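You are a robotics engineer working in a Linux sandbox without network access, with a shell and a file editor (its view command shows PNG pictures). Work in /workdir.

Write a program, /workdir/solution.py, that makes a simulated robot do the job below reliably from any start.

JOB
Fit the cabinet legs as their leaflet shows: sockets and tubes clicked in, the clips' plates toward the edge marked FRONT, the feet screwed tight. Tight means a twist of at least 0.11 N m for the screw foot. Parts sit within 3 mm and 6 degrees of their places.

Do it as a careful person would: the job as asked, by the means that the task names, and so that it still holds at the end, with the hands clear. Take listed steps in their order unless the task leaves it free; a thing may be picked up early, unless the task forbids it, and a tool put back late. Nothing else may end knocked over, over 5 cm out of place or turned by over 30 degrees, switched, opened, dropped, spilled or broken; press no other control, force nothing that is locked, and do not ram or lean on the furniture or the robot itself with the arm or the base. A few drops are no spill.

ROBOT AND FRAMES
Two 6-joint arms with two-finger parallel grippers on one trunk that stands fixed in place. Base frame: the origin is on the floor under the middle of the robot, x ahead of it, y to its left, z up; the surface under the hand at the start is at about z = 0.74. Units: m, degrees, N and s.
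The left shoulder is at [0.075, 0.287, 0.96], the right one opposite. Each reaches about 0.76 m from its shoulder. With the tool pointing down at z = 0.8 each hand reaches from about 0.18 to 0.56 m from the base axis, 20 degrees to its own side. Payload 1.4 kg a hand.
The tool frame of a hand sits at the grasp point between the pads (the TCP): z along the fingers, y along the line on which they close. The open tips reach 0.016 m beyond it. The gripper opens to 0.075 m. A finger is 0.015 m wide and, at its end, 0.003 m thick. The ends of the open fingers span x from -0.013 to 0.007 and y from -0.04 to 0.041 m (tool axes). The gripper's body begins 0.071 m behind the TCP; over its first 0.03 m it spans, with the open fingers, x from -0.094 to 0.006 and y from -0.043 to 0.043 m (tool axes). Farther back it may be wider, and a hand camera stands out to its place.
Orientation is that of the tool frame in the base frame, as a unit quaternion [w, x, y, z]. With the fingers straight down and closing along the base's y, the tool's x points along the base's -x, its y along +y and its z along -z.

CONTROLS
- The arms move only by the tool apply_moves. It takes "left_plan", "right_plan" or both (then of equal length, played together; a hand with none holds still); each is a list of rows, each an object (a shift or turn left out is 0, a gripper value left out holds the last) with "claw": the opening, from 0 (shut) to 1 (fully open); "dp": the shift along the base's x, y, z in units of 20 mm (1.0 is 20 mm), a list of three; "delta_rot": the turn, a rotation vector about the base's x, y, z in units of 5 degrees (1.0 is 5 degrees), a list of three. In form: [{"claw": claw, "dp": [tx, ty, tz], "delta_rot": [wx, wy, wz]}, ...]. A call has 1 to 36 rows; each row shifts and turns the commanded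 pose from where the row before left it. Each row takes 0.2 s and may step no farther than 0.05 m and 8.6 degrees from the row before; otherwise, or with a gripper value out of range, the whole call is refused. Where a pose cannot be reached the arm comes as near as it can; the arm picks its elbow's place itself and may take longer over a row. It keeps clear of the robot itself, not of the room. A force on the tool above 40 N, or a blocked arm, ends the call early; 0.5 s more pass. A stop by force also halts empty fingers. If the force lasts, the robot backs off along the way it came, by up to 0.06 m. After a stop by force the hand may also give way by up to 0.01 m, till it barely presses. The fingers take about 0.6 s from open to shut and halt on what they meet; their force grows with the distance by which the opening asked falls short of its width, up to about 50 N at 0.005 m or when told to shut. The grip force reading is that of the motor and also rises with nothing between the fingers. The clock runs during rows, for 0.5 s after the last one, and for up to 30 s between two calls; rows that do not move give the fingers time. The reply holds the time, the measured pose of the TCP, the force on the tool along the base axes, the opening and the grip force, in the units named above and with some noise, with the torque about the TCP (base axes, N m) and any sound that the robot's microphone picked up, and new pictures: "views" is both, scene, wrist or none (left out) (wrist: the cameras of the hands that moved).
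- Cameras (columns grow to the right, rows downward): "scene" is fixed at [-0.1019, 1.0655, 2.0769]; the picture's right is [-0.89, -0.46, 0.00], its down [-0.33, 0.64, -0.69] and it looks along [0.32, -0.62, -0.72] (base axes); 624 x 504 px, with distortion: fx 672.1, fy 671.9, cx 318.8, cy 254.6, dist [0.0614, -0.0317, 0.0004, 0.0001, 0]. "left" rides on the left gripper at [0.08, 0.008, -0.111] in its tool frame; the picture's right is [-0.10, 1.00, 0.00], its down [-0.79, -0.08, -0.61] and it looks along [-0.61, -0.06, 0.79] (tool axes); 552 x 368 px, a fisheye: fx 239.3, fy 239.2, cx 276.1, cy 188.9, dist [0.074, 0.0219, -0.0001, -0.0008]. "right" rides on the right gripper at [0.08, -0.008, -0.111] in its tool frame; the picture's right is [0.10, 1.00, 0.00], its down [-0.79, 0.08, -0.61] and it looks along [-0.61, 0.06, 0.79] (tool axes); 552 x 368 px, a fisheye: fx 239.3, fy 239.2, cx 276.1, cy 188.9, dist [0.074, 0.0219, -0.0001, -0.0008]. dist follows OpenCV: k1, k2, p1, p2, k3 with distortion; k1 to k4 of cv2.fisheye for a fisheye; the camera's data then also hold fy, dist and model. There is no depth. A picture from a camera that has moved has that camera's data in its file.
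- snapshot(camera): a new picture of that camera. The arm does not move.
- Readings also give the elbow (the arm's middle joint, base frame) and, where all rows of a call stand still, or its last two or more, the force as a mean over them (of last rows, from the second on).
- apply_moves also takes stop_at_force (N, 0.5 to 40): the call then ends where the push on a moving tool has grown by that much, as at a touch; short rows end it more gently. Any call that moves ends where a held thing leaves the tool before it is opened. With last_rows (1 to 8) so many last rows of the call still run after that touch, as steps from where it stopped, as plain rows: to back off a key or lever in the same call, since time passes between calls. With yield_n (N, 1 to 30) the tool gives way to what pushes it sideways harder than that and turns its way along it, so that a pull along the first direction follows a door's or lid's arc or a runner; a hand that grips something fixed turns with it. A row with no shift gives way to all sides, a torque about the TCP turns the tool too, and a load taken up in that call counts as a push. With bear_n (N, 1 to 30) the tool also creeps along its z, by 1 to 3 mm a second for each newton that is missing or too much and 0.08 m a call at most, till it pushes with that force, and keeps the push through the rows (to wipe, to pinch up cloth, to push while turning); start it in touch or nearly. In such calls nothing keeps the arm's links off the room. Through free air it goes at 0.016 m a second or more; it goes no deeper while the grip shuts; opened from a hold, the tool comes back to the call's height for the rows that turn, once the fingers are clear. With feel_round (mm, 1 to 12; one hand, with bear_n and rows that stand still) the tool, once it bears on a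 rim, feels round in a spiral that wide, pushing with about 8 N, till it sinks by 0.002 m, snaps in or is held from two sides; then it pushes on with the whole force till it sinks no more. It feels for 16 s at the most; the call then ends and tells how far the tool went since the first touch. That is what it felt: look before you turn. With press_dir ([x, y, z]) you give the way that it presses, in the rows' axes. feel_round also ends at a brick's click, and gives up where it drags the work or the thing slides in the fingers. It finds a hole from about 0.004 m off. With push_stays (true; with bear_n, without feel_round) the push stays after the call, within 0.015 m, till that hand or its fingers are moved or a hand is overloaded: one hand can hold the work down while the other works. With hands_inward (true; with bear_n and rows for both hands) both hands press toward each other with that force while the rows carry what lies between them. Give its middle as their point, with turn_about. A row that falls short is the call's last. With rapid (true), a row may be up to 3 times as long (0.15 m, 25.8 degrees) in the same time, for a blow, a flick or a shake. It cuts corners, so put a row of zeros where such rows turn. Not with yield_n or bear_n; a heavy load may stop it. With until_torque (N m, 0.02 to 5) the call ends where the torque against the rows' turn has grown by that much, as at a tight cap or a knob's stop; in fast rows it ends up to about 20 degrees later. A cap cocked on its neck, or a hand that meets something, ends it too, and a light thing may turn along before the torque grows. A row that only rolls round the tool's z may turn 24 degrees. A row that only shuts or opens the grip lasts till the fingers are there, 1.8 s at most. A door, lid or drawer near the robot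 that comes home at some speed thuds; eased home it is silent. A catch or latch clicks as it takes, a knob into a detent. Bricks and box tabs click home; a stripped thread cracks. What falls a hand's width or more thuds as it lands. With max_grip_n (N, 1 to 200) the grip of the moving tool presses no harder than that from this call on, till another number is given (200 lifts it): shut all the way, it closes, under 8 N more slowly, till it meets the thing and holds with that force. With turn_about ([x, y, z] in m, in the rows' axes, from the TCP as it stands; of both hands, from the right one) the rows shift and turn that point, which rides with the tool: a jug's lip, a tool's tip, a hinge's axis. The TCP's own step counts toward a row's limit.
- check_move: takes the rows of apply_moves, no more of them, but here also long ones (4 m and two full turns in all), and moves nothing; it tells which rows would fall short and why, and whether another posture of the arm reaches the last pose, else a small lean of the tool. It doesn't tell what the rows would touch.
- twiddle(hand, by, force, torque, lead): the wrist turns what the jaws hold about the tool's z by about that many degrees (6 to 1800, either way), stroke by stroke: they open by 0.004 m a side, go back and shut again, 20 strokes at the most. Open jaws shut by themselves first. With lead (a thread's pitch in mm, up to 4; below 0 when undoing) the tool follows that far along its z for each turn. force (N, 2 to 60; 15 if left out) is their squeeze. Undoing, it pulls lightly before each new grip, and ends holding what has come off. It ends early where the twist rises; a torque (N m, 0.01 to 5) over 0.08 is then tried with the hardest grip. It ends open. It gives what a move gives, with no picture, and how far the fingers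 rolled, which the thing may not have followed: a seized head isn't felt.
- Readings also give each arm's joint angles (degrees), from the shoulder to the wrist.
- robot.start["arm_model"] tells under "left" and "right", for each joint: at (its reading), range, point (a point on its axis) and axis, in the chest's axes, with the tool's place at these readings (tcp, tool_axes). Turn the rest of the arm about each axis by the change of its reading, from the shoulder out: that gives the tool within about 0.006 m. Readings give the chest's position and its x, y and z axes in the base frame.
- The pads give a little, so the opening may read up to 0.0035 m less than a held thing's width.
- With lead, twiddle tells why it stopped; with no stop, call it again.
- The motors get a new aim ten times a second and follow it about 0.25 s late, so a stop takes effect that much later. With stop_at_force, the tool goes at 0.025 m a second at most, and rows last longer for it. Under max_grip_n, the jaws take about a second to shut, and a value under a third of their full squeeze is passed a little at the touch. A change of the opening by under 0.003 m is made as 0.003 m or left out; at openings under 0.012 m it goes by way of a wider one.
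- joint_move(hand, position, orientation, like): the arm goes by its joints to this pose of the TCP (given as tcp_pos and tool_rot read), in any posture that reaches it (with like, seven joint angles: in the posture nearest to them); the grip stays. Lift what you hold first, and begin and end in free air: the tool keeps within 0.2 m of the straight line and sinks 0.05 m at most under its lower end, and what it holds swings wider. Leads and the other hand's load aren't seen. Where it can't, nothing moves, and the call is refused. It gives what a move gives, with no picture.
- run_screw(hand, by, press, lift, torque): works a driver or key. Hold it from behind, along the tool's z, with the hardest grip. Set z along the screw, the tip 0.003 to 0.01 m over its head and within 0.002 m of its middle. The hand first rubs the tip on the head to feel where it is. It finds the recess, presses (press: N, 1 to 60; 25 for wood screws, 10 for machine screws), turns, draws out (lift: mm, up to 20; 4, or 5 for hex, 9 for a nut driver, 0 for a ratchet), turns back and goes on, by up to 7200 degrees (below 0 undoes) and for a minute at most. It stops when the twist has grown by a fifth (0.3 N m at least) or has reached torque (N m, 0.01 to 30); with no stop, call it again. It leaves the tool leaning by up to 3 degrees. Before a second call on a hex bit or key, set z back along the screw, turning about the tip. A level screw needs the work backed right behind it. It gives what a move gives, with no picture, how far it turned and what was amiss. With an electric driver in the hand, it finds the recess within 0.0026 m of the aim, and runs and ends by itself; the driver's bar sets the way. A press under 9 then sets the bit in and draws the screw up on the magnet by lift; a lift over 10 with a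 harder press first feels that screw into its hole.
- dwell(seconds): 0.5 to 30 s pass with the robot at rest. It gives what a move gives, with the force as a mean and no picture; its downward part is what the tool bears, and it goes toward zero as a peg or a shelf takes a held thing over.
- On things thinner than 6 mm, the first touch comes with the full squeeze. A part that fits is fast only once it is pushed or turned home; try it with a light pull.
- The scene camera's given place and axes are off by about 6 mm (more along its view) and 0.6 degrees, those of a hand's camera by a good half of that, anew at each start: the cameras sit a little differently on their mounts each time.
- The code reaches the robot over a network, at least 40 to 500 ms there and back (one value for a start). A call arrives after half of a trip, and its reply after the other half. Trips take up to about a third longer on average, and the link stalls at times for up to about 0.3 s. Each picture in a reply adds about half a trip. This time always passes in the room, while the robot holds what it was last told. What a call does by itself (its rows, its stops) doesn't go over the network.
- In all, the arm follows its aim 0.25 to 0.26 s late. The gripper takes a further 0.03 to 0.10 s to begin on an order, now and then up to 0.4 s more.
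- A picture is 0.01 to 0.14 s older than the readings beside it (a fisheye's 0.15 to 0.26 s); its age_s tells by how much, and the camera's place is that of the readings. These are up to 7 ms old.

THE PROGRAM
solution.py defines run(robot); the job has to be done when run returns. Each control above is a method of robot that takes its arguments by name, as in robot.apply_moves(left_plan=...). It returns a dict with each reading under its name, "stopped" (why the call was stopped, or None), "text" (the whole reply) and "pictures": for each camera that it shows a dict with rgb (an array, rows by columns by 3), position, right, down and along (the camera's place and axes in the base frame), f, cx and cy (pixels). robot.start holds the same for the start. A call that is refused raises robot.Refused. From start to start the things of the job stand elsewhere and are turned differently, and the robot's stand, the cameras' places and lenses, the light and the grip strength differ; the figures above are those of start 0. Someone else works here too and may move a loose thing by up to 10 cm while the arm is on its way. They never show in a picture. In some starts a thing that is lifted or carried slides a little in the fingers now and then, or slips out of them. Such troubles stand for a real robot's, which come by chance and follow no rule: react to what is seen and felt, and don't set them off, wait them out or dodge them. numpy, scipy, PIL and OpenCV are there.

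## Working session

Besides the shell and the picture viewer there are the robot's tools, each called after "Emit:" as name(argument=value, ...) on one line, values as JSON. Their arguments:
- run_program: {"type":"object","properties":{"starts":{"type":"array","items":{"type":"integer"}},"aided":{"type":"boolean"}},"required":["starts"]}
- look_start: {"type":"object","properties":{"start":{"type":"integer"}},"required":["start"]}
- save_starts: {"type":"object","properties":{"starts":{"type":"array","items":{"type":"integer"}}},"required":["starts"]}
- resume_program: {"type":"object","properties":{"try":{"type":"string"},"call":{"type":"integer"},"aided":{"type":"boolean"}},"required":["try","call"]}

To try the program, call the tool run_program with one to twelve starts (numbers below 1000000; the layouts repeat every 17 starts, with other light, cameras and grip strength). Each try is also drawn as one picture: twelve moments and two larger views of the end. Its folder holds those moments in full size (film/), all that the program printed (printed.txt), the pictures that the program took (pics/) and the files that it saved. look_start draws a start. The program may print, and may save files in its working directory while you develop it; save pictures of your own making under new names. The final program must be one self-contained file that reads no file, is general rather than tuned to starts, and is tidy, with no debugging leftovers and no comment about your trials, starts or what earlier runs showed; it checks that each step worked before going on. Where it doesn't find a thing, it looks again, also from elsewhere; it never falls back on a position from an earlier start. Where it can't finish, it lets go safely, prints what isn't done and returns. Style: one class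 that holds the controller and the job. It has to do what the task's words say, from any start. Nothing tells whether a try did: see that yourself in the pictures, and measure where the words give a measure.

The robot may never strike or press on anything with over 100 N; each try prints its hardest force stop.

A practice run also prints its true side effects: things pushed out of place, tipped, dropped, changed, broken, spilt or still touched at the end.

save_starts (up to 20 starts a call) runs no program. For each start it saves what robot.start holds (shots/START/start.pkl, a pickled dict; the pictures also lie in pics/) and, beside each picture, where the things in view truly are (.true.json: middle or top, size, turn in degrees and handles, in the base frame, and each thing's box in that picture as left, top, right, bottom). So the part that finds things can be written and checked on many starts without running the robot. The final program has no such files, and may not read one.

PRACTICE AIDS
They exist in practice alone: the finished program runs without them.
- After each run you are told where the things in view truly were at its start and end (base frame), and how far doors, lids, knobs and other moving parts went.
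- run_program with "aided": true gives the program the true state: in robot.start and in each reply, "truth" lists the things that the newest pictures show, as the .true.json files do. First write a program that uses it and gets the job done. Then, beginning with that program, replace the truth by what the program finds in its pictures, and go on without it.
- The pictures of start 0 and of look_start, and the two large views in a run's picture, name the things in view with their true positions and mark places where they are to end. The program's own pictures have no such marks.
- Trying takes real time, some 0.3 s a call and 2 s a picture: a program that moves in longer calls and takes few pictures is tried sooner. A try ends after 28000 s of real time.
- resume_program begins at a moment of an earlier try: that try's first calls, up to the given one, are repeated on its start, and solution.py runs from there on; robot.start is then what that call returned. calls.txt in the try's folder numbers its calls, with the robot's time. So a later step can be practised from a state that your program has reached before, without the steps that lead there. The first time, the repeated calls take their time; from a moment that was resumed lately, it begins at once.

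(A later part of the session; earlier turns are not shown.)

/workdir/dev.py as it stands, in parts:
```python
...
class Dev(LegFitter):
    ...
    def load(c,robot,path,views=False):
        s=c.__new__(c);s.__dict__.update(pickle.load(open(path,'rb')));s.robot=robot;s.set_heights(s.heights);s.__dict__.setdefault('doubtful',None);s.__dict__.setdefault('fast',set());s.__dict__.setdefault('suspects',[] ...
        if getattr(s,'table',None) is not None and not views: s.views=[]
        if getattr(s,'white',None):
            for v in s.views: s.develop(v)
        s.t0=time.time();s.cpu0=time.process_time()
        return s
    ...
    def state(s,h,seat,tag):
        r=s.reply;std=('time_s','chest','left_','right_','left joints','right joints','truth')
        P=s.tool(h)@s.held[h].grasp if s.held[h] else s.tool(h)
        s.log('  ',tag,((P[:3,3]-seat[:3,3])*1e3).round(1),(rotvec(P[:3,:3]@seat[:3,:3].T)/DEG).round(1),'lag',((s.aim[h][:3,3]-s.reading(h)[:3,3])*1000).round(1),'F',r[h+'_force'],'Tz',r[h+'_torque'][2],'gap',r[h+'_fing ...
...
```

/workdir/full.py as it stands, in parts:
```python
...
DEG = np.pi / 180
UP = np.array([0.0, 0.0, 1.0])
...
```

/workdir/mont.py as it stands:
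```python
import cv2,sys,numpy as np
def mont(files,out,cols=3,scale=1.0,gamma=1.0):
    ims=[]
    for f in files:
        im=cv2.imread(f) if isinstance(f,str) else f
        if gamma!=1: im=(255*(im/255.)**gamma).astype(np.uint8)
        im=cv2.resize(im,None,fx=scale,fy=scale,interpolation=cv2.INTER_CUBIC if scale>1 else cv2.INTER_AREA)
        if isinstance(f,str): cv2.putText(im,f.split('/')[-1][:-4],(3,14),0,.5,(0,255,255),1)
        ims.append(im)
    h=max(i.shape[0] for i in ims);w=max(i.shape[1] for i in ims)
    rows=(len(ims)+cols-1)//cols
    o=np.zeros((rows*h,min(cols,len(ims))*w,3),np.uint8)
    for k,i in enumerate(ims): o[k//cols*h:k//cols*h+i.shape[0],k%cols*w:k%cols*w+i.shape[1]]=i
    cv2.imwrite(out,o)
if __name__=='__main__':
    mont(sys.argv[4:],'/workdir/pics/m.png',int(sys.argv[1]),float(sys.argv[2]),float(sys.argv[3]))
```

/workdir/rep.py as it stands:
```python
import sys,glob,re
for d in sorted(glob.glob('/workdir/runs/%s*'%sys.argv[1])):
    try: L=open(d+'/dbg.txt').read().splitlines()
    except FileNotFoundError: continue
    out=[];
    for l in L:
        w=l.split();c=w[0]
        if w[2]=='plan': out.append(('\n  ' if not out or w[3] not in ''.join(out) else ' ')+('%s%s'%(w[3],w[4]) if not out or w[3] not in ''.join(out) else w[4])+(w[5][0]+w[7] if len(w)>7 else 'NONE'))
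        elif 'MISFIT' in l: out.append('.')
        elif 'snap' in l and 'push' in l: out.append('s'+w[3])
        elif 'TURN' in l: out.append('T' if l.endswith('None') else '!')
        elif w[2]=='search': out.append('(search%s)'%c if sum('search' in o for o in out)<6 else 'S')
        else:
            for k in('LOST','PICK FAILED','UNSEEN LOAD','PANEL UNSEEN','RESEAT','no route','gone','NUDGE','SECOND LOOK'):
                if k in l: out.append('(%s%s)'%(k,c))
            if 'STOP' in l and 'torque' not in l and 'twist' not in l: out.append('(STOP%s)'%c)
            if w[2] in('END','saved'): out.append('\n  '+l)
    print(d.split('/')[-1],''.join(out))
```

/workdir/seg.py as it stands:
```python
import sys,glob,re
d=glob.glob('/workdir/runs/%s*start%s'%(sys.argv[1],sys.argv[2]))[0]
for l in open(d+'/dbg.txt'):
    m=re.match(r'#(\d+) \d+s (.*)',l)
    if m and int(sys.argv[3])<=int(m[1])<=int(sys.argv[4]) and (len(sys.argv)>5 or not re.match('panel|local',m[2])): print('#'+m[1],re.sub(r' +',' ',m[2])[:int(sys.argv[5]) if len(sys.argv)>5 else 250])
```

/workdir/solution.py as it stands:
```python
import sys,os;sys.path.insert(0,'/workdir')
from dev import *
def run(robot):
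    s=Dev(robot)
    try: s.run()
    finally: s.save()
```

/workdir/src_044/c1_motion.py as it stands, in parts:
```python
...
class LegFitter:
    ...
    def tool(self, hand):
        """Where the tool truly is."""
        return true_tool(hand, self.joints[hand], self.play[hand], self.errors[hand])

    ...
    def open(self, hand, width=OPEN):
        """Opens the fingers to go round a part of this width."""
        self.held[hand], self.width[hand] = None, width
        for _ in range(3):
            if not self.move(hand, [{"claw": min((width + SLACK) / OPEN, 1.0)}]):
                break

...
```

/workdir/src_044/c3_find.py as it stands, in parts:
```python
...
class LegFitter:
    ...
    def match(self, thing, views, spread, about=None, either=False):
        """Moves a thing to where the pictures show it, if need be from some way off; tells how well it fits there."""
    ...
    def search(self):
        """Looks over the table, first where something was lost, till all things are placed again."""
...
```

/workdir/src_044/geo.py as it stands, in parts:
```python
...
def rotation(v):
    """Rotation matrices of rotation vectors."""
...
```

```bash
cd /workdir; python3 seg.py 044 86 358 440 200 | grep -v -E "^#[0-9]+ (panel|load)"
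```

```text
#358 INSPECT tube 0 0.83 0.3 -0.2 -0.9 0.1 0.2 0.0
#358 plan clip 1 right 0.3 -0
#361 pick right clip [0.2786 0.152 0.7405] 0.63 -1.4 1.5 0.1 -0.0 0.0 0.3 
#364 lowered [-0.1 0.1 0.1]
#371  hook 0 [ 1.1 -5. 68.7] [16.8 1. 0.1] lag [-0.2 0.9 -1.6] F [-0.6, -0.3, 2.8] Tz -0.01 gap 0.0398 
#372  hook 0 [ 1.3 -4.7 60.3] [16.9 0.9 0.2] lag [-0.4 1. -1.6] F [-0.6, -0.1, 2.5] Tz 0.0 gap 0.0398 
#373  hook 0 [-0.2 0.3 59.1] [15.9 1.1 0.9] lag [1. 5.9 1.6] F [4.9, -4.7, 1.7] Tz 0.04 gap 0.0398 
#374  offered [ 0.2 0.5 54.9] [-1. -0.2 0.7] lag [-1.1 1.6 -2.2] F [2.6, -1.7, 4.4] Tz 0.16 gap 0.0398 
#375  MISFIT clip [-0.5 1.1 55.6] [-3.5 1.5] 0.3 lean 0.6
#376  slide 6 [-0.7 -0.2 48.2] [ -0.4 -0.4 -85.6] lag [ 3.9 0.7 -6.3] F [2.0, 0.5, 14.9] Tz -0.04 gap 0.0398 
#377  slide 6 [-0.2 -1.6 41.9] [ -0.2 -0.4 -85.9] lag [ 3.9 0.3 -7.7] F [0.3, 0.2, 15.8] Tz -0.03 gap 0.0398 
#378  slide 6 [-0.3 -1.6 35.5] [ -0.1 -0.4 -85.9] lag [ 4.1 0.1 -7.4] F [0.4, -1.1, 15.0] Tz -0.05 gap 0.0398 
#379  slide 6 [-0.2 -1.1 28.9] [ -0.2 -0.3 -85.6] lag [ 3.5 0.8 -7.2] F [1.2, -3.0, 15.6] Tz -0.03 gap 0.0398 
#380  slide 6 [-0.3 -0.9 22.3] [ -0.2 -0.2 -85.6] lag [ 3.7 1.4 -7.1] F [-2.4, -0.8, 14.4] Tz 0.02 gap 0.0398 
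#381  slide 6 [-0.4 -0.9 15.8] [ -0.1 -0.3 -85.6] lag [ 3.9 1.2 -7.2] F [-0.1, -1.7, 15.8] Tz 0.03 gap 0.0398 
#382  slide 6 [-0.2 -0.9 9.3] [ -0.1 -0.3 -85.6] lag [ 3.6 0.8 -7.1] F [0.0, -1.3, 15.7] Tz 0.06 gap 0.0398 
#383  push 6 [-0.4 -0.9 1.9] [-0.3 -0.1 0.2] lag [ 3.7 0.8 -7.5] F [0.6, -0.8, 15.1] Tz 0.04 gap 0.0398 
#384  push 12 [ 0.1 -1.5 -0.9] [-0.3 -0.1 0.1] lag [ 8.2 0.2 -7.8] F [-0.6, -0.1, 15.1] Tz 0.06 gap 0.0398 
#385  push 18 [-0. -1.8 -2. ] [-0.4 -0.2 0.1] lag [ 8.4 -1.1 -8.8] F [3.4, -0.1, 20.3] Tz 0.1 gap 0.0398 
#387  MISFIT clip [-0.6 0.2 0.8] [-37.5 4.8] -0.2 lean 0.6
#390 INSPECT clip 1 0.6 0.1 0.1 0.2 0.0 -0.2 -0.1
#390 plan clip 0 left 0.1 10
#394 pick left clip [0.3008 0.2153 0.7405] 0.67 0.8 -0.2 -0.5 -0.0 0.1 -0.1 
#396 lowered [-0.1 0.8 -0.2]
#402  hook 2 [ 3.7 -0.2 67.9] [-1.2 16.8 0.3] lag [-1.6 0.4 0. ] F [-6.9, 4.4, -1.9] Tz 0.07 gap 0.041 
#403  hook 2 [ 3.5 1. 59.5] [-1.2 17.2 0.1] lag [-0. -1.2 -1.3] F [-7.2, 4.7, -0.3] Tz 0.07 gap 0.041 
#404  hook 2 [-0.9 -0.2 58.8] [-1.7 16.4 -0.2] lag [-2.7 -1. 1.2] F [7.6, -4.3, 1.3] Tz -0.07 gap 0.041 
#405  offered [-1.3 0.3 58.6] [-0.2 -0.4 -0.2] lag [-0.8 -1.4 -4.9] F [4.3, -2.8, 11.2] Tz -0.06 gap 0.041 
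#406  MISFIT clip [ 0.9 0.1 60.8] [1. 0.1] -0.0 lean 0.7
#408  hook 0 [-0.1 -4.5 69.5] [16.5 1.3 -0. ] lag [ 0.7 1.9 -0.7] F [-5.6, 7.1, -1.1] Tz -0.06 gap 0.041 
#409  hook 0 [-0.3 -4.4 60.6] [16.9 1.2 -0. ] lag [ 1.3 0.6 -2.6] F [0.7, 0.0, 2.5] Tz -0.06 gap 0.041 
#410  hook 0 [ 1.1 0. 59.8] [16.1 0.5 0.4] lag [0.4 4.1 0.2] F [2.9, -8.5, 3.6] Tz 0.09 gap 0.041 
#411  offered [ 1.3 -0.2 60.2] [-1. -0.5 0.2] lag [-0.3 2.4 -6.6] F [1.2, -2.4, 16.3] Tz 0.11 gap 0.041 
#412  MISFIT clip [-0.4 -2.2 61. ] [-0.1 -2.4] -0.2 lean 0.8
#414  hook 7 [-3. -3.6 68.9] [ 12.6 -10.7 -0.4] lag [ 0.6 2.1 -0.4] F [-1.5, 3.5, -0.3] Tz -0.06 gap 0.041 
#415  hook 7 [-2.5 -3.1 60.8] [ 13. -10.8 -0.4] lag [ 0.5 0.3 -2.5] F [-2.0, 1.4, 3.4] Tz -0.06 gap 0.041 
#416  hook 7 [-0. -0.8 60.4] [ 12.3 -11.1 0.1] lag [5.5 4.2 0.2] F [0.3, -7.3, 1.8] Tz 0.04 gap 0.041 
#417  offered [ 0.1 -0.6 60.5] [-0.9 0.2 0.2] lag [ 2.7 1.6 -7.9] F [-3.1, 1.3, 17.4] Tz 0.1 gap 0.041 
#418  MISFIT clip [-0.1 -0.9 60.5] [-0.2 -0.8] 0.1 lean 0.9
#421  hook 6 [-3.8 -1.5 68.8] [ 1.1 -16.8 0. ] lag [ 2.5 -1.1 2.4] F [1.0, -0.3, -1.7] Tz -0.09 gap 0.041 
#422  hook 6 [-3.9 -1.3 61.6] [ 1.2 -17. -0.2] lag [ 1.7 0.9 -2.1] F [-0.3, 0.7, 1.3] Tz 0.04 gap 0.041 
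#423  hook 6 [ 1.4 -2.1 60.5] [ 0.7 -16.2 -0.2] lag [ 4.7 -1.3 -1. ] F [-7.2, 3.2, 4.2] Tz 0.07 gap 0.041 
#424  offered [ 1.6 -1.4 60.9] [-0.4 0.1 0. ] lag [ 0.6 1.8 -9.2] F [-4.6, 1.6, 17.7] Tz 0.04 gap 0.041 
#425  MISFIT clip [ 0.7 -0.3 59.7] [-0. 0.1] -0.0 lean 0.3
#427  hook 3 [ 2.4 2.9 69.2] [-12.8 10.8 0.1] lag [ 0.8 -1.9 -0.4] F [-5.7, 3.5, -0.4] Tz 0.06 gap 0.041 
#428  hook 3 [ 3.1 2.3 60.5] [-12.9 10.8 0. ] lag [ 0.2 -0.1 -2.1] F [0.3, 0.0, 3.3] Tz 0.05 gap 0.041 
#429  hook 3 [-0.2 -1.8 59.9] [-12.7 10.7 -0.3] lag [-2.6 -3.9 0.9] F [7.5, -0.6, 2.0] Tz -0.1 gap 0.041 
#430  offered [-1. -2.4 59.6] [-0.1 -0. -0.1] lag [ 0.1 -1.1 -7.9] F [-2.0, 4.3, 16.0] Tz -0.12 gap 0.041 
#431  MISFIT clip [ 0.8 -0.2 60.3] [ 0.6 -0.1] 0.3 lean 0.3
#433  hook 1 [ 3.9 -3.6 69.9] [11.1 12.3 0.5] lag [-1.7 1.2 -1.2] F [-8.1, 6.5, -1.6] Tz 0.02 gap 0.041 
#434  hook 1 [ 3. -3.3 61.4] [10.9 13. 0.3] lag [-0.5 -0.3 -3.5] F [1.3, -1.2, 5.1] Tz 0.04 gap 0.041 
#435  hook 1 [ 1.7 -1.3 61. ] [10.3 11.9 0.1] lag [-2.8 4.4 -1.3] F [6.6, -6.6, 5.0] Tz 0.02 gap 0.041 
#436  offered [ 1.2 -1. 60.9] [-1. -1.3 -0.2] lag [-1.6 2.4 -7.4] F [3.3, -2.1, 15.9] Tz -0.07 gap 0.041 
#437  MISFIT clip [ 2.2 -2.6 61.2] [ 2.6 -2.8] -0.2 lean 1.5
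```

```bash
cd /workdir; for r in 034 036; do python3 rep.py $r | grep -E "clip[01]|start" | grep -v "#.*END" | cut -c1-200; done; cat drv_hook.py; cat rv.py
```

```text
034_start62 
  clip1l-10...... 0l-0 0r10...
034_start65 
  clip0l10..... 1l-0 1r10.....
034_start67 
  clip1l10.... 0l-0 0r10..
034_start68 
  clip0l10.... 1l10.............. 1r10...
034_start69 
  clip1r-0.... 0l10...
034_start70 
  clip0l10.......... 1l-10 1r10...
034_start71 
  clip0l-0 0r20................ 1l-10..
036_start74 (search#97)(search#120)(search#158)
  clip1l-0(SECOND LOOK#414)(search#427) 1l-0 1r10..... 0l-10.............. 0r10............
036_start75 
  clip1r20.... 0l10(SECOND LOOK#418)(search#431) 0l10..
036_start76 
  clip0l10.. 1r-30 1r10...
036_start79 
  clip1l-10.. 0l-0 0r10...
036_start80 
  clip1l-10... 0l10....
036_start81 
  clip1l10... 0l10..................
036_start82 
  clip0l10................. 1l-0 1r10..
import sys,os,glob;sys.path.insert(0,'/workdir')
from dev import *
def state(robot):
    n=os.getcwd().split('start')[-1].split('_')[0]
    for f in sorted(glob.glob('/workdir/runs/036_start%s/st/*clip*.pkl'%n)):
        if abs(pickle.load(open(f,'rb'))['reply']['time_s']-robot.start['time_s'])<3: return f
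def run(robot):
    f=state(robot);print(os.getcwd(),f)
    s=Dev.load(robot,f);leg=int(f[-5]);s.record=[]
    def install(hand,leg,spin):
        tried=np.zeros(8)
        for n in range(8):
            if not s.held[hand]: return
            s.shun=tried*100;s.side=None;s.hooks=1
            miss=s.offer(hand,leg,spin)
            if s.side is None: break
            C=min([t for t in s.now if 'clip' in t['name']],key=lambda t:np.linalg.norm(np.array(t['centre'])-s.tool(hand)[:3,3]),default=None)
            fw=np.arctan2(*(-s.tool(hand)[1::-1,0]));d=(heading(s.panel)+s.side*np.pi/4-fw)
            s.log('RESULT side',s.side,'rel %d'%(wrap(d)/DEG),miss is not None,C and (C['centre'][2],C['tilt']));tried[s.side]+=1
            if miss: s.rise(hand,0.025)
        s.shun=0;s.hooks=6
        LegFitter.install(s,hand,leg,spin)
    s.install=install
    try:
        for _ in range(3):
            if ('clip',leg) not in s.fitted: s.bring('clip',leg)
    finally: del s.install;s.save()
import sys,glob,json;sys.path.insert(0,'/workdir')
from dev import *
import mont
def load(run,start):
    d=glob.glob('/workdir/runs/%s*start%s'%(run,start))[0]
    s=Dev.load(None,d+'/state.pkl');s.dir=d
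    s.pics=sorted([f for f in glob.glob(d+'/pics/*.png') if not f.split('/')[-1].startswith('000')],key=lambda f:int(f.split('/')[-1].split('_')[0]))
    s.rec=[r for r in s.record if r.call>0]
    assert len(s.pics)==len(s.rec),(len(s.pics),len(s.rec))
    return s
def view(s,call):
    i=[r.call for r in s.rec].index(call);r=s.rec[i]
    v=SimpleNamespace(hand=r.hand,rgb=cv2.imread(s.pics[i])[...,::-1].copy(),lens=s.lens[r.hand],q=r.q,play=r.play,gap=r.gap,seen=None,truth=r.truth,call=call)
    s.place_view(v);s.develop(v);return v
def full(s,v,things,k=1.5):
    im=cv2.resize((255*(v.rgb/255.)**.7).astype(np.uint8),None,fx=k,fy=k,interpolation=cv2.INTER_CUBIC)[...,::-1].copy()
    for t in things:
        for x,y in (project(v.lens,apply(inverse(v.pose),s.contour(v,t,list(things))[0]))+.5)*k-.5: cv2.circle(im,(int(round(x)),int(round(y))),1,(0,255,255),-1)
    cv2.putText(im,str(v.call),(3,14),0,.5,(0,255,255),1)
    return im
if __name__=='__main__':
    s=load(*sys.argv[1:3]);mont.mont([full(s,view(s,int(c)),s.things(),1.2) for c in sys.argv[3:]],'/workdir/pics/m.png',2)
```

```bash
cd /workdir; python3 seg.py 044 86 826 895 200 | grep -v -E "^#[0-9]+ (panel|load)" | tail -32; echo; python3 seg.py 044 84 680 704 200 | grep -v -E "^#[0-9]+ (panel|load)"
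```

```text
#856  hook 5 [-2.3 1.6 68.5] [-11.4 -13. -0. ] lag [ 2.2 -0.6 2. ] F [4.1, -2.6, -0.9] Tz -0.05 gap 0.041 
#857  hook 5 [-2. 0.3 61.6] [-11.2 -13.1 -0.2] lag [ 0.5 2.1 -2.9] F [-4.3, 5.7, 4.1] Tz -0.07 gap 0.041 
#858  hook 5 [ 1.4 -2.7 61. ] [-10.7 -12.4 -0.2] lag [ 1.9 -0.8 -2.1] F [-5.3, 4.7, 6.2] Tz 0.02 gap 0.041 
#859  offered [ 3.1 -3.9 61.2] [-0.7 -0.3 -0.2] lag [-0.1 3.5 -9.7] F [-3.2, 3.4, 17.4] Tz 0.03 gap 0.041 
#860  MISFIT clip [ 2.5 -2.1 60. ] [ 2. -2.4] -0.4 lean 0.9
#863  hook 4 [ 0.2 3.5 69.6] [-16.9 -1.6 -0.2] lag [ 0.7 -2. -0.4] F [-2.7, 1.6, 0.4] Tz 0.05 gap 0.041 
#864  hook 4 [-0.6 3.4 61.8] [-17. -1.3 -0.1] lag [ 0.9 -1. -2.8] F [-0.7, 0.0, 5.8] Tz -0.03 gap 0.041 
#865  hook 4 [ 1.2 -3.3 60.9] [-16.7 -1.6 -0.3] lag [ 1.8 -3.1 -1.5] F [-0.9, 3.6, 4.1] Tz -0.1 gap 0.041 
#866  offered [-0. -5.8 60.7] [-1. 0.1 -0.6] lag [ 0.2 2.8 -9.2] F [-1.9, 4.4, 13.8] Tz -0.09 gap 0.041 
#867  MISFIT clip [ 0.6 -4.3 59.9] [ 0.1 -4.6] -0.3 lean 0.7
#871  hook 2 [ 4.6 0.4 69.4] [-1.1 16.8 0.1] lag [-1.8 0.5 -0.5] F [-7.0, 4.4, -0.6] Tz 0.05 gap 0.041 
#872  hook 2 [ 2.1 -1.4 62.5] [-2.2 17.5 -0. ] lag [ 0.9 0.7 -4. ] F [5.7, -2.3, 7.9] Tz 0.06 gap 0.041 
#873  hook 2 [-0.2 -1.5 62.1] [-2. 16.1 0.1] lag [-2.5 1. -2.6] F [3.3, 2.6, 4.6] Tz -0.01 gap 0.041 
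#874  offered [-2.8 0.4 59.6] [-0.2 0.1 -0.1] lag [ 1.1 -1.4 -6.1] F [4.2, -1.7, 11.1] Tz -0.06 gap 0.041 
#875  MISFIT clip [-0.5 1.2 60.8] [-0.4 1.2] 0.1 lean 0.6
#877  hook 7 [-2.3 -4.1 69.2] [ 12.6 -11. -0.3] lag [ 0.5 2.1 -0.6] F [-2.4, 4.5, 0.8] Tz -0.05 gap 0.041 
#878  hook 7 [-2.9 -3.1 60.8] [ 13. -11. -0.3] lag [ 1.7 0.2 -2.5] F [-2.4, 3.8, 4.7] Tz -0.03 gap 0.041 
#879  hook 7 [ 2.1 0.7 60.2] [ 12.6 -10.8 -0.3] lag [3.5 2.7 0.4] F [1.3, -6.5, 2.6] Tz 0.07 gap 0.041 
#880  offered [ 1.7 1.3 54.4] [-0.4 0.3 -0.3] lag [ 0.7 -0. -2.9] F [1.5, -1.8, 7.5] Tz 0.09 gap 0.041 
#881  MISFIT clip [-0.2 -0.4 54.5] [-4.5 -3. ] -0.5 lean 0.7
#882  slide 6 [-0.9 -0.1 45.4] [ -0.7 0.2 -85.9] lag [ 0.5 4.6 -5.3] F [0.0, 0.0, 10.2] Tz -0.07 gap 0.041 
#883  slide 6 [-1.1 -0.5 37.1] [ -0.4 0.5 -85.9] lag [ 0.2 4.6 -6.8] F [0.0, 0.9, 10.4] Tz -0.07 gap 0.041 
#884  slide 6 [-1.3 -0.9 29.3] [ -0.1 0.6 -85.7] lag [ 0.4 5.4 -7.2] F [0.6, 1.4, 10.2] Tz -0.09 gap 0.041 
#885  slide 6 [-1.1 -0.9 21.3] [ 0. 0.6 -85.8] lag [-0.2 5.4 -7. ] F [-1.1, 1.1, 10.3] Tz 0.0 gap 0.041 
#886  slide 6 [-0.4 0. 12.4] [ 0.1 0.5 -85.6] lag [-0.4 5.2 -6. ] F [-0.3, 0.1, 10.0] Tz -0.01 gap 0.041 
#887  slide 6 [-0.4 0.2 4. ] [ 0.1 0.5 -85.6] lag [-0.9 4.7 -6.4] F [-0.9, -0.2, 9.9] Tz -0.03 gap 0.041 
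#888  push 6 [-0.5 0.3 -0.2] [0. 0.1 0. ] lag [-0.7 4.7 -6.6] F [-1.1, -1.9, 11.7] Tz 0.01 gap 0.041 
#889  push 12 [-0.9 0.8 -1.6] [0.1 0.3 0. ] lag [-1.6 7.5 -8.8] F [2.0, -2.5, 18.1] Tz -0.03 gap 0.041 
#890  push 18 [-1.9 2.1 -3. ] [0.1 0.2 0.1] lag [-4.5 11.7 -9.8] F [1.9, -3.2, 20.3] Tz -0.04 gap 0.041 
#892  MISFIT clip [-0.3 -0.4 -0.3] [-43.6 -27.4] 0.3 lean 0.4
#895 INSPECT clip 0 0.68 0.0 -0.1 -0.7 -0.5 -0.2 0.1
#895 plan foot 3 right 0.1 10

#681  hook 2 [-4.2 0.9 68.2] [ -0.7 -17. 0.2] lag [ 1.6 -0.6 1.5] F [7.3, 1.7, 0.0] Tz 0.05 gap 0.0409 
#682  hook 2 [-3.5 0.1 61.7] [ -0.7 -17.5 0.1] lag [ 1.1 -0.6 -2.8] F [3.4, 1.3, 6.7] Tz 0.07 gap 0.0409 
#683  hook 2 [-0.4 -0. 60.4] [ -0.8 -16.1 0.2] lag [ 4. -0.4 -1.6] F [-7.5, -1.0, 1.7] Tz -0.09 gap 0.0409 
#684  offered [-1.7 0.5 58.9] [0.8 0.6 0.3] lag [ 3.4 0.1 -6.6] F [-6.7, -0.4, 7.6] Tz 0.0 gap 0.0409 
#685  MISFIT clip [-1.2 0.4 58.6] [-2.3 0.3] -0.1 lean 5.6
#687  hook 3 [-2.5 -3.1 68.7] [ 11.6 -12.8 -0. ] lag [0.7 1.6 1.2] F [7.5, 1.5, -0.8] Tz -0.05 gap 0.0409 
#688  hook 3 [-2.4 -1.5 61.8] [ 11.7 -12.9 0.1] lag [ 0.7 -1.4 -3.3] F [0.5, -0.9, 3.6] Tz 0.04 gap 0.0409 
#689  hook 3 [ 0.2 2.5 60.7] [ 11.3 -12.2 0.1] lag [ 2.4 0.4 -1.9] F [-7.9, -2.0, -0.2] Tz 0.04 gap 0.0409 
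#690  offered [-1. 2.3 55.6] [-0.1 0.6 0.1] lag [ 2.3 -0.7 -3.6] F [-10.1, -3.4, 0.9] Tz 0.03 gap 0.0409 
#691  MISFIT clip [ 0.3 0.2 54.9] [-2. 0.1] -0.4 lean 0.3
#692  slide 6 [ 0.5 -0. 46.8] [-0.1 0.3 87.6] lag [ 9. 1.1 -6.9] F [6.3, 3.5, 7.8] Tz -0.05 gap 0.0409 
#693  slide 6 [-0.3 -0.5 38.9] [-0. 0.4 87.6] lag [ 9. 1.7 -10.4] F [-0.5, -0.9, 10.1] Tz -0.08 gap 0.0409 
#694  slide 6 [-0.2 -0.4 31.2] [-0. 0.3 87.9] lag [ 8.7 1.6 -10.7] F [-0.5, -0.1, 10.5] Tz -0.06 gap 0.0409 
#695  slide 6 [-0.2 -0.5 23.6] [-0.1 0.2 87.8] lag [ 8.5 2.9 -10.7] F [1.4, 0.4, 11.4] Tz 0.03 gap 0.0409 
#696  slide 6 [-0.5 0.3 16.1] [ 0. 0.4 87.8] lag [ 8.8 1.9 -10.7] F [0.9, -1.4, 10.9] Tz 0.0 gap 0.0409 
#697  slide 6 [-0.3 -0.7 8.9] [ 0. 0.3 87.7] lag [ 8.7 1.8 -11.1] F [-3.3, -1.6, 9.8] Tz 0.02 gap 0.0409 
#698  push 6 [-0.2 -0.2 0.3] [-0.1 -0.1 -0.2] lag [ 8.5 1.4 -10.6] F [-4.6, -2.3, 9.2] Tz 0.01 gap 0.0409 
#699  push 12 [ 0.1 -0.4 -2.3] [-0.1 -0. 0. ] lag [ 14. 0.7 -13.7] F [-7.1, -2.6, 13.2] Tz -0.11 gap 0.0409 
#700  push 18 [ 0.7 -0.3 -2.7] [-0.1 -0.1 -0. ] lag [ 22.4 3. -17.4] F [-8.8, -3.3, 13.5] Tz -0.05 gap 0.0409 
#702  MISFIT clip [-0.4 -0. -0.7] [-24.8 -1.9] -0.1 lean 0.3
```

```bash
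cd /workdir; ls runs | tr '\n' ' '; for d in runs/04[0-2]_*; do echo $d; grep -h RESULT $d/dbg.txt | sed -E 's/.*RESULT //' | tr '\n' ';' | cut -c1-500; echo; done; grep -n "HOOKING" -A2 runs/042*/solution.py | head
```

```text
002_start0 003_start0 003_start13 003_start8 004_start0 005_start0 006_start0 007_start0 008_start0 009_start0 010_start0 011_start0 012_start0 013_start0 014_start0 015_start0 016_start0 017_start0 018_start3 019_start20 019_start22 019_start24 020_start34 020_start35 020_start36 020_start37 020_start38 020_start39 020_start40 020_start41 020_start43 020_start44 020_start45 020_start49 021_start34 022_start34 022_start36 023_start34 023_start36 024_start34 025_start51 025_start53 025_start54 025_start55 026_start51 027_start51 028_start56 028_start57 028_start58 028_start59 028_start60 028_start61 029_start60 030_start59 031_start59 032_start59 033_start62 033_start63 033_start64 033_start65 033_start66 033_start67 034_start62 034_start65 034_start67 034_start68 034_start69 034_start70 034_start71 035_start72 035_start73 035_start74 035_start75 035_start76 035_start77 035_start78 036_start74 036_start75 036_start76 036_start79 036_start80 036_start81 036_start82 037_start76 038_start76 039_start74 040_start74 041_start81 042_start82 043_start74 043_start81 044_start83 044_start84 044_start85 044_start86 044_start87 044_start88 044_start89 runs/040_start74
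side 1 rel -76 True (0.853, 1);side 5 rel 104 False (0.872, 0);side 0 rel -120 True (0.854, 1);side 6 rel 149 True (0.854, 1);side 7 rel -166 True (0.854, 1);side 2 rel -30 True (0.854, 1);side 1 rel -76 False (0.87, 1);side 5 rel 104 True (0.854, 0);

runs/041_start81
side 3 rel 15 True (0.853, 1);side 2 rel -30 True (0.853, 1);side 4 rel 60 True (0.853, 1);side 1 rel -75 True (0.853, 1);side 5 rel 105 True (0.853, 0);side 6 rel 150 True (0.853, 1);side 0 rel -120 True (0.853, 1);side 7 rel -164 True (0.852, 1);

runs/042_start82
side 2 rel 28 False (0.872, 1);side 0 rel -60 False (0.869, 1);side 3 rel 74 True (0.854, 1);side 7 rel -105 True (0.855, 0);side 4 rel 119 True (0.855, 1);side 6 rel -150 True (0.855, 1);side 5 rel 164 True (0.858, 1);side 1 rel -16 True (0.855, 1);
```

```bash
cd /workdir; cat > st22.py <<'E'
import sys,glob,re,pickle;sys.path.insert(0,'/workdir')
from dev import *
for d in sorted(glob.glob('runs/%s*'%sys.argv[1])):
    if len(sys.argv)>2 and not d.endswith(sys.argv[2]): continue
    S=pickle.load(open(d+'/state.pkl','rb'));rec={r.call:r for r in S['record']};side=None;z=[]
    print(d)
    for l in open(d+'/dbg.txt'):
        m=re.match(r'#(\d+) \d+s +(.*)',l)
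        if not m: continue
        c,t=int(m[1]),m[2]
        if t.startswith('hook') or t.startswith('offered'):
            if t.startswith('hook'): side=int(t.split()[1])
            z=(z+[np.array(re.search(r'\[(.*?)\]',t)[1].split(),float)])[-4:]
        if t.startswith('MISFIT clip') and side is not None:
            T=rec[c].truth;tool=rec[c].tool
            g=lambda n:min([x for x in T if n in x['name']],key=lambda x:np.linalg.norm(np.array(x['centre'])-tool[:3,3]))
            C,U=g('clip'),g('tube');a=C['yaw']*DEG
            ring=np.array(C['centre'])+rotation(a*UP)@[0,0.00745,0];off=(ring-U['centre'])*1e3
            R=rotation((a+side*np.pi/4)*UP)
            print(c,rec[c].hand[0],'side',side,'rel',(U['yaw']-C['yaw'])%360,'tilts',C['tilt'],U['tilt'],'true along/across/z',(off@R).round(1),'z',[x[2] for x in z],'across',[round((x@R)[1],1) for x in z],'along',[round((x@R)[0],1) for x in z])
            side=None
E
python3 st22.py 044 86 | sed 's/np.float64//g; s/[()]//g' | cut -c1-190; python3 - <<'E'
import pickle,sys;sys.path.insert(0,'/workdir')
from dev import *
S=pickle.load(open('/workdir/runs/044_start86/state.pkl','rb'));print([t for t in S['record'][60].truth if 'clip' in t['name']][:1])
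E
```

```text
runs/044_start86
375 r side 0 rel 180.0 tilts 1 0 true along/across/z [-0.4  0.5 48. ] z [68.7, 60.3, 59.1, 54.9] across [0.8, 1.1, -0.2, 0.2] along [5.1, 4.8, -0.3, -0.5]
406 l side 2 rel 225.0 tilts 1 1 true along/across/z [ 1.5  0.3 53. ] z [67.9, 59.5, 58.8, 58.6] across [-0.4, 0.8, -0.2, 0.4] along [3.7, 3.5, -0.9, -1.3]
412 l side 0 rel 225.0 tilts 1 1 true along/across/z [ 1.6 -0.6 53. ] z [69.5, 60.6, 59.8, 60.2] across [-0.3, -0.5, 1.1, 1.3] along [4.5, 4.4, 0.1, 0.3]
418 l side 7 rel 225.0 tilts 1 1 true along/across/z [ 0.8 -0.  53. ] z [68.9, 60.8, 60.4, 60.5] across [0.2, 0.2, 0.5, 0.5] along [4.7, 4.0, 0.6, 0.4]
425 l side 6 rel 225.0 tilts 0 1 true along/across/z [ 0.6  0.6 53. ] z [68.8, 61.6, 60.5, 60.9] across [1.3, 1.1, 2.2, 1.5] along [3.9, 4.0, -1.3, -1.5]
431 l side 3 rel 224.0 tilts 0 1 true along/across/z [ 2.1 -0.1 53. ] z [69.2, 60.5, 59.9, 59.6] across [0.1, -0.8, -1.0, -0.8] along [3.8, 3.8, -1.5, -2.5]
437 l side 1 rel 225.0 tilts 2 1 true along/across/z [ 3.6 -0.3 54. ] z [69.9, 61.4, 61.0, 60.9] across [-0.1, -0.4, 0.2, 0.1] along [5.3, 4.4, 2.1, 1.6]
448 l side 2 rel 225.0 tilts 1 1 true along/across/z [ 1.4 -0.7 53. ] z [68.6, 58.6, 58.5, 59.0] across [-0.4, 0.0, -0.1, -0.0] along [3.4, 3.3, -1.5, -1.5]
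460 l side 0 rel 225.0 tilts 1 1 true along/across/z [ 1.6 -0.6 54. ] z [68.2, 60.9, 60.2, 60.7] across [-0.3, 0.9, 1.1, 1.0] along [3.4, 4.6, -0.0, -0.0]
466 l side 1 rel 224.0 tilts 1 1 true along/across/z [ 1.4  0.6 54. ] z [69.9, 61.4, 60.3, 61.1] across [-0.6, -0.4, -0.1, -0.8] along [4.0, 3.3, 0.6, 0.8]
473 l side 7 rel 225.0 tilts 1 1 true along/across/z [ 1.5 -0.8 54. ] z [69.0, 61.1, 60.3, 61.1] across [-0.1, 0.5, 1.2, 0.6] along [4.5, 4.5, 0.6, 0.7]
482 l side 6 rel 225.0 tilts 0 1 true along/across/z [ 0.6  0.6 53. ] z [68.6, 61.1, 60.9, 61.2] across [1.3, 1.1, 1.7, 1.5] along [4.0, 3.9, -0.7, -1.7]
488 l side 3 rel 224.0 tilts 1 2 true along/across/z [ 0.7  0.  53. ] z [70.1, 60.2, 59.1, 59.6] across [-1.0, -0.4, -1.0, -0.6] along [3.7, 4.0, -2.4, -3.0]
513 r side 1 rel 225.0 tilts 1 1 true along/across/z [ 2.1 -0.2 54. ] z [68.6, 60.6, 60.6, 59.5] across [0.1, -1.4, -1.2, -1.9] along [4.5, 4.5, 0.9, -0.2]
519 r side 0 rel 225.0 tilts 1 4 true along/across/z [-1.4  0.5 52. ] z [68.9, 62.4, 61.5, 62.7] across [-0.3, -1.0, 0.1, 0.6] along [4.2, 3.4, -1.3, -4.8]
529 r side 7 rel 225.0 tilts 1 5 true along/across/z [ 4.4  0.5 53. ] z [68.3, 62.3, 61.8, 62.9] across [0.0, -0.7, -1.1, 0.8] along [3.5, 3.7, 1.8, 0.8]
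537 r side 5 rel 225.0 tilts 0 4 true along/across/z [ 0.8  2.9 53. ] z [69.1, 65.5, 65.4, 61.6] across [0.3, -0.1, -0.5, 1.6] along [4.1, 3.9, -0.1, -1.5]
545 r side 6 rel 225.0 tilts 0 4 true along/across/z [-0.4  0.6 53. ] z [69.1, 62.3, 61.5, 60.9] across [-0.1, -0.4, -2.0, -1.1] along [2.5, 3.7, -4.1, -4.9]
552 r side 1 rel 225.0 tilts 1 3 true along/across/z [-0.7 -0.1 52. ] z [67.9, 61.2, 60.4, 58.7] across [0.6, 3.6, 3.8, 2.2] along [5.6, 4.2, 0.1, -4.8]
564 r side 1 rel 225.0 tilts 2 3 true along/across/z [ 4.2 -1.1 54. ] z [67.7, 62.5, 61.4, 62.0] across [-0.1, -0.7, -0.9, -3.3] along [2.9, 3.7, 0.8, 0.8]
571 r side 0 rel 225.0 tilts 1 5 true along/across/z [-1.4 -0.5 53. ] z [68.4, 63.9, 62.9, 62.9] across [0.9, -1.1, -1.2, -0.6] along [4.1, 3.2, -2.8, -4.3]
578 r side 7 rel 225.0 tilts 0 5 true along/across/z [ 0.1 -0.7 52. ] z [68.6, 62.8, 62.5, 61.7] across [-0.5, -0.8, -0.7, -0.2] along [3.2, 3.6, 2.4, -4.0]
585 r side 5 rel 225.0 tilts 1 4 true along/across/z [-0.1 -0.6 53. ] z [69.2, 62.2, 61.6, 61.2] across [-0.4, -3.8, -4.0, 0.9] along [3.7, 4.1, 0.0, -3.5]
591 r side 6 rel 225.0 tilts 1 4 true along/across/z [ 5.5 -0.7 54. ] z [68.6, 62.3, 62.2, 61.9] across [0.8, 0.5, 0.7, -0.2] along [3.4, 2.4, 1.2, 1.3]
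597 r side 1 rel 225.0 tilts 1 3 true along/across/z [-1.3  0.7 52. ] z [69.5, 62.3, 60.8, 60.0] across [0.8, 2.3, 1.5, 1.2] along [4.0, 3.6, -1.1, -6.0]
620 r side 1 rel 226.0 tilts 0 3 true along/across/z [ 3.7 -0.3 53. ] z [68.9, 60.2, 59.9, 59.9] across [-0.3, 0.3, 0.9, -0.8] along [3.5, 1.9, -2.1, -2.1]
626 r side 0 rel 225.0 tilts 1 4 true along/across/z [-1.4 -0.5 53. ] z [68.3, 62.2, 61.2, 60.9] across [0.5, -0.2, -0.9, 0.2] along [4.3, 4.9, -2.2, -4.3]
633 r side 7 rel 224.0 tilts 1 4 true along/across/z [ 5.7  0.2 54. ] z [68.9, 61.2, 60.9, 61.4] across [0.0, -0.1, -0.2, 1.6] along [3.5, 5.1, 2.5, 2.0]
639 r side 6 rel 224.0 tilts 1 4 true along/across/z [ 3.9  4.2 54. ] z [68.7, 63.8, 64.3, 61.8] across [0.8, 1.2, 1.0, 2.7] along [3.6, 3.8, 1.4, 0.6]
645 r side 5 rel 225.0 tilts 1 3 true along/across/z [ 2.2  2.8 53. ] z [69.6, 62.1, 61.9, 60.6] across [-0.1, -0.2, -1.4, 2.5] along [4.1, 3.2, 1.9, 0.3]
652 r side 1 rel 225.0 tilts 1 2 true along/across/z [ 0.1  0.6 53. ] z [68.3, 61.2, 60.5, 60.8] across [0.3, 1.7, 1.4, 0.2] along [3.8, 4.3, -2.9, -4.3]
662 r side 1 rel 225.0 tilts 1 2 true along/across/z [ 2.8 -1.  53. ] z [69.4, 61.7, 59.8, 60.0] across [-0.5, -0.2, -0.3, -1.1] along [3.7, 3.7, 0.3, 0.4]
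671 r side 0 rel 225.0 tilts 0 3 true along/across/z [-0.4  0.5 53. ] z [68.1, 61.9, 61.7, 61.5] across [-0.5, -0.2, -0.7, -0.7] along [4.1, 3.8, -1.2, -2.9]
679 r side 7 rel 224.0 tilts 1 3 true along/across/z [ 6.5  0.9 54. ] z [68.4, 61.3, 61.2, 61.9] across [-0.6, -0.0, 0.1, 1.9] along [3.9, 5.2, 2.8, 2.5]
685 r side 6 rel 225.0 tilts 1 4 true along/across/z [-0.5 -0.4 53. ] z [68.6, 64.4, 61.4, 61.1] across [0.4, 1.3, -2.4, -0.7] along [3.9, 3.8, -2.1, -5.0]
691 r side 5 rel 225.0 tilts 1 3 true along/across/z [ 2.2  2.8 54. ] z [69.7, 63.7, 63.2, 60.9] across [0.0, -0.7, -1.4, 1.9] along [4.0, 2.8, 1.8, -0.5]
698 r side 1 rel 226.0 tilts 1 2 true along/across/z [-0.5  1.2 47. ] z [67.5, 65.0, 65.8, 56.3] across [0.3, 0.4, 1.5, 3.0] along [3.7, 1.1, -2.2, -2.4]
724 r side 5 rel 224.0 tilts 1 3 true along/across/z [ 4.3  0.4 53. ] z [68.5, 61.9, 62.1, 62.2] across [-0.0, -0.8, -0.5, 1.6] along [4.5, 4.0, -1.3, -0.7]
731 r side 6 rel 225.0 tilts 1 3 true along/across/z [ 0.6  0.6 53. ] z [68.7, 62.8, 62.3, 61.5] across [-0.1, 0.2, 1.2, -0.1] along [3.8, 3.7, 1.8, -2.7]
738 r side 7 rel 225.0 tilts 2 4 true along/across/z [-2.   0.1 52. ] z [69.3, 62.4, 61.9, 61.6] across [0.4, 1.0, 1.1, 0.5] along [3.8, 3.2, -1.0, -5.1]
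746 r side 0 rel 225.0 tilts 1 5 true along/across/z [-2.4  0.6 53. ] z [69.6, 63.2, 62.5, 61.7] across [1.2, 1.5, 3.2, 2.2] along [3.9, 2.9, -3.7, -6.6]
753 r side 1 rel 225.0 tilts 1 4 true along/across/z [-0.1 -2.2 53. ] z [69.8, 67.7, 66.2, 62.6] across [0.4, 1.3, 2.1, -0.3] along [3.6, 1.3, 0.9, -1.4]
761 r side 5 rel 224.0 tilts 1 2 true along/across/z [ 3.7  1.2 53. ] z [68.7, 63.8, 64.4, 64.1] across [-0.8, -2.7, -3.1, 0.2] along [4.3, 2.7, -3.3, -4.0]
770 r side 5 rel 224.0 tilts 1 3 true along/across/z [ 0.  -0.7 52. ] z [67.7, 60.5, 60.0, 59.3] across [0.3, -1.0, -1.0, 0.1] along [3.3, 3.4, -2.6, -3.3]
776 r side 6 rel 225.0 tilts 0 3 true along/across/z [ 5.5 -0.7 53. ] z [68.3, 62.0, 61.7, 61.6] across [-0.1, 1.5, 1.7, 0.5] along [4.2, 2.9, 2.3, 1.7]
786 r side 7 rel 224.0 tilts 1 4 true along/across/z [-2.1  0.1 52. ] z [68.5, 62.1, 61.2, 61.0] across [-0.4, 0.4, 0.3, 0.1] along [3.4, 4.1, -0.7, -5.5]
793 r side 0 rel 226.0 tilts 1 4 true along/across/z [ 4.6 -4.7 54. ] z [68.2, 65.7, 65.7, 64.0] across [-0.4, -0.7, -0.2, -2.5] along [4.2, 4.2, 1.8, 1.0]
799 r side 1 rel 225.0 tilts 1 4 true along/across/z [-2.1 -0.  53. ] z [70.1, 67.1, 61.5, 62.8] across [0.4, 0.1, 2.9, 0.3] along [4.6, 2.7, -1.1, -3.7]
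807 r side 5 rel 223.0 tilts 3 3 true along/across/z [ 1.6  0.5 52. ] z [68.3, 64.3, 63.9, 64.2] across [-0.7, -2.8, -2.5, -0.2] along [5.2, 2.3, -4.2, -6.6]
833 l side 3 rel 225.0 tilts 1 3 true along/across/z [ 0.8  4.2 53. ] z [69.1, 63.8, 62.7, 58.5] across [-0.6, 2.0, 1.8, 1.5] along [4.7, 1.8, -1.4, -1.2]
839 l side 2 rel 225.0 tilts 0 3 true along/across/z [-0.6 -0.6 53. ] z [69.5, 61.6, 61.0, 60.7] across [0.0, -1.5, -1.9, 0.6] along [3.8, 2.6, -0.1, -4.1]
846 l side 7 rel 226.0 tilts 1 3 true along/across/z [-1.2 -0.5 52. ] z [68.8, 62.2, 60.5, 60.6] across [-0.4, -1.6, -1.3, -0.8] along [4.2, 3.3, -1.9, -3.9]
853 l side 0 rel 225.0 tilts 2 2 true along/across/z [ 2.6 -0.7 53. ] z [69.0, 62.4, 62.2, 62.5] across [0.7, 0.1, 0.6, -0.7] along [4.1, 2.9, 0.0, 1.8]
860 l side 5 rel 225.0 tilts 1 3 true along/across/z [-1.5 -0.5 52. ] z [68.5, 61.6, 61.0, 61.2] across [0.3, 1.1, 1.1, 0.8] along [2.8, 1.7, -2.8, -4.9]
867 l side 4 rel 225.0 tilts 1 4 true along/across/z [-1.6 -0.4 52. ] z [69.6, 61.8, 60.9, 60.7] across [-0.4, 0.4, -1.0, 0.3] along [3.5, 3.4, -3.4, -5.8]
875 l side 2 rel 225.0 tilts 1 3 true along/across/z [ 1.6  3.3 53. ] z [69.4, 62.5, 62.1, 59.6] across [0.2, -1.5, -1.5, 0.5] along [4.6, 2.0, -0.3, -2.8]
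881 l side 7 rel 226.0 tilts 1 0 true along/across/z [ 0.2 -0.6 46. ] z [69.2, 60.8, 60.2, 54.4] across [1.1, -0.0, 1.1, 0.4] along [4.6, 4.2, -1.9, -2.1]
[{'name': 'plinth clip', 'centre': [0.295, 0.212, 0.751], 'size': [0.042, 0.057, 0.022], 'yaw': -85.0, 'tilt': 0, 'foot_top_z': [0.74, 0.762]}]
```

```bash
cd /workdir; for s in 83 84 85 86 87 88 89; do echo == $s; grep -n -i -E "heard" runs/044_start$s/dbg.txt | sed -E 's/.*(#[0-9]+).*heard/\1 heard/' | cut -c1-60 | tr '\n' ' '; echo; done; head -5 runs/044_start86/calls.txt; grep -c . runs/044_start86/calls.txt; grep -i -E "heard|snap|click" runs/044_start86/calls.txt | head -30
```

```text
== 83
#107 heard: snap'] #162 heard: snap'] #189 heard: snap'] #225 heard: snap'] #273 heard: snap'] #301 heard: snap'] #342 heard: snap'] #397 heard: snap'] 
== 84
#111 heard: snap'] #136 heard: snap'] #169 heard: snap'] #195 heard: snap'] #219 heard: snap'] #245 heard: snap'] #269 heard: snap'] #320 heard: snap'] 
== 85
#102 heard: snap'] #130 heard: snap'] #172 heard: snap'] #211 heard: snap'] #239 heard: snap'] #295 heard: snap'] #327 heard: snap'] #349 heard: snap'] 
== 86
#108 heard: snap'] #141 heard: snap'] #178 heard: snap'] #213 heard: snap'] #240 heard: snap'] #269 heard: snap'] #312 heard: snap'] #354 heard: snap'] 
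== 87
#126 heard: snap'] #159 heard: snap'] #184 heard: snap'] #206 heard: snap'] #229 heard: snap'] #254 heard: snap'] #278 heard: snap'] #341 heard: snap'] 
== 88
#112 heard: snap'] #150 heard: snap'] #215 heard: snap'] #259 heard: snap'] #289 heard: snap'] #313 heard: snap'] #384 heard: snap'] 
== 89
#124 heard: snap'] #147 heard: snap'] #210 heard: snap'] #234 heard: snap'] #279 heard: snap'] #307 heard: snap'] #377 heard: snap'] 
1 4.7 s apply_moves
2 9.7 s apply_moves
3 9.8 s snapshot
4 15.5 s apply_moves
5 15.5 s snapshot
1306
3 9.8 s snapshot
5 15.5 s snapshot
7 20.1 s snapshot
9 25.1 s snapshot
11 31.6 s snapshot
13 36.2 s snapshot
15 43.0 s snapshot
17 47.6 s snapshot
19 52.0 s snapshot
21 56.1 s snapshot
23 60.1 s snapshot
25 63.5 s snapshot
27 68.1 s snapshot
29 71.2 s snapshot
31 77.7 s snapshot
33 84.2 s snapshot
35 88.5 s snapshot
37 92.2 s snapshot
39 99.9 s snapshot
41 105.4 s snapshot
43 109.9 s snapshot
45 116.8 s snapshot
48 125.0 s snapshot
50 128.4 s snapshot
52 133.4 s snapshot
54 138.0 s snapshot
56 142.1 s snapshot
58 147.1 s snapshot
60 154.5 s snapshot
62 161.2 s snapshot
```

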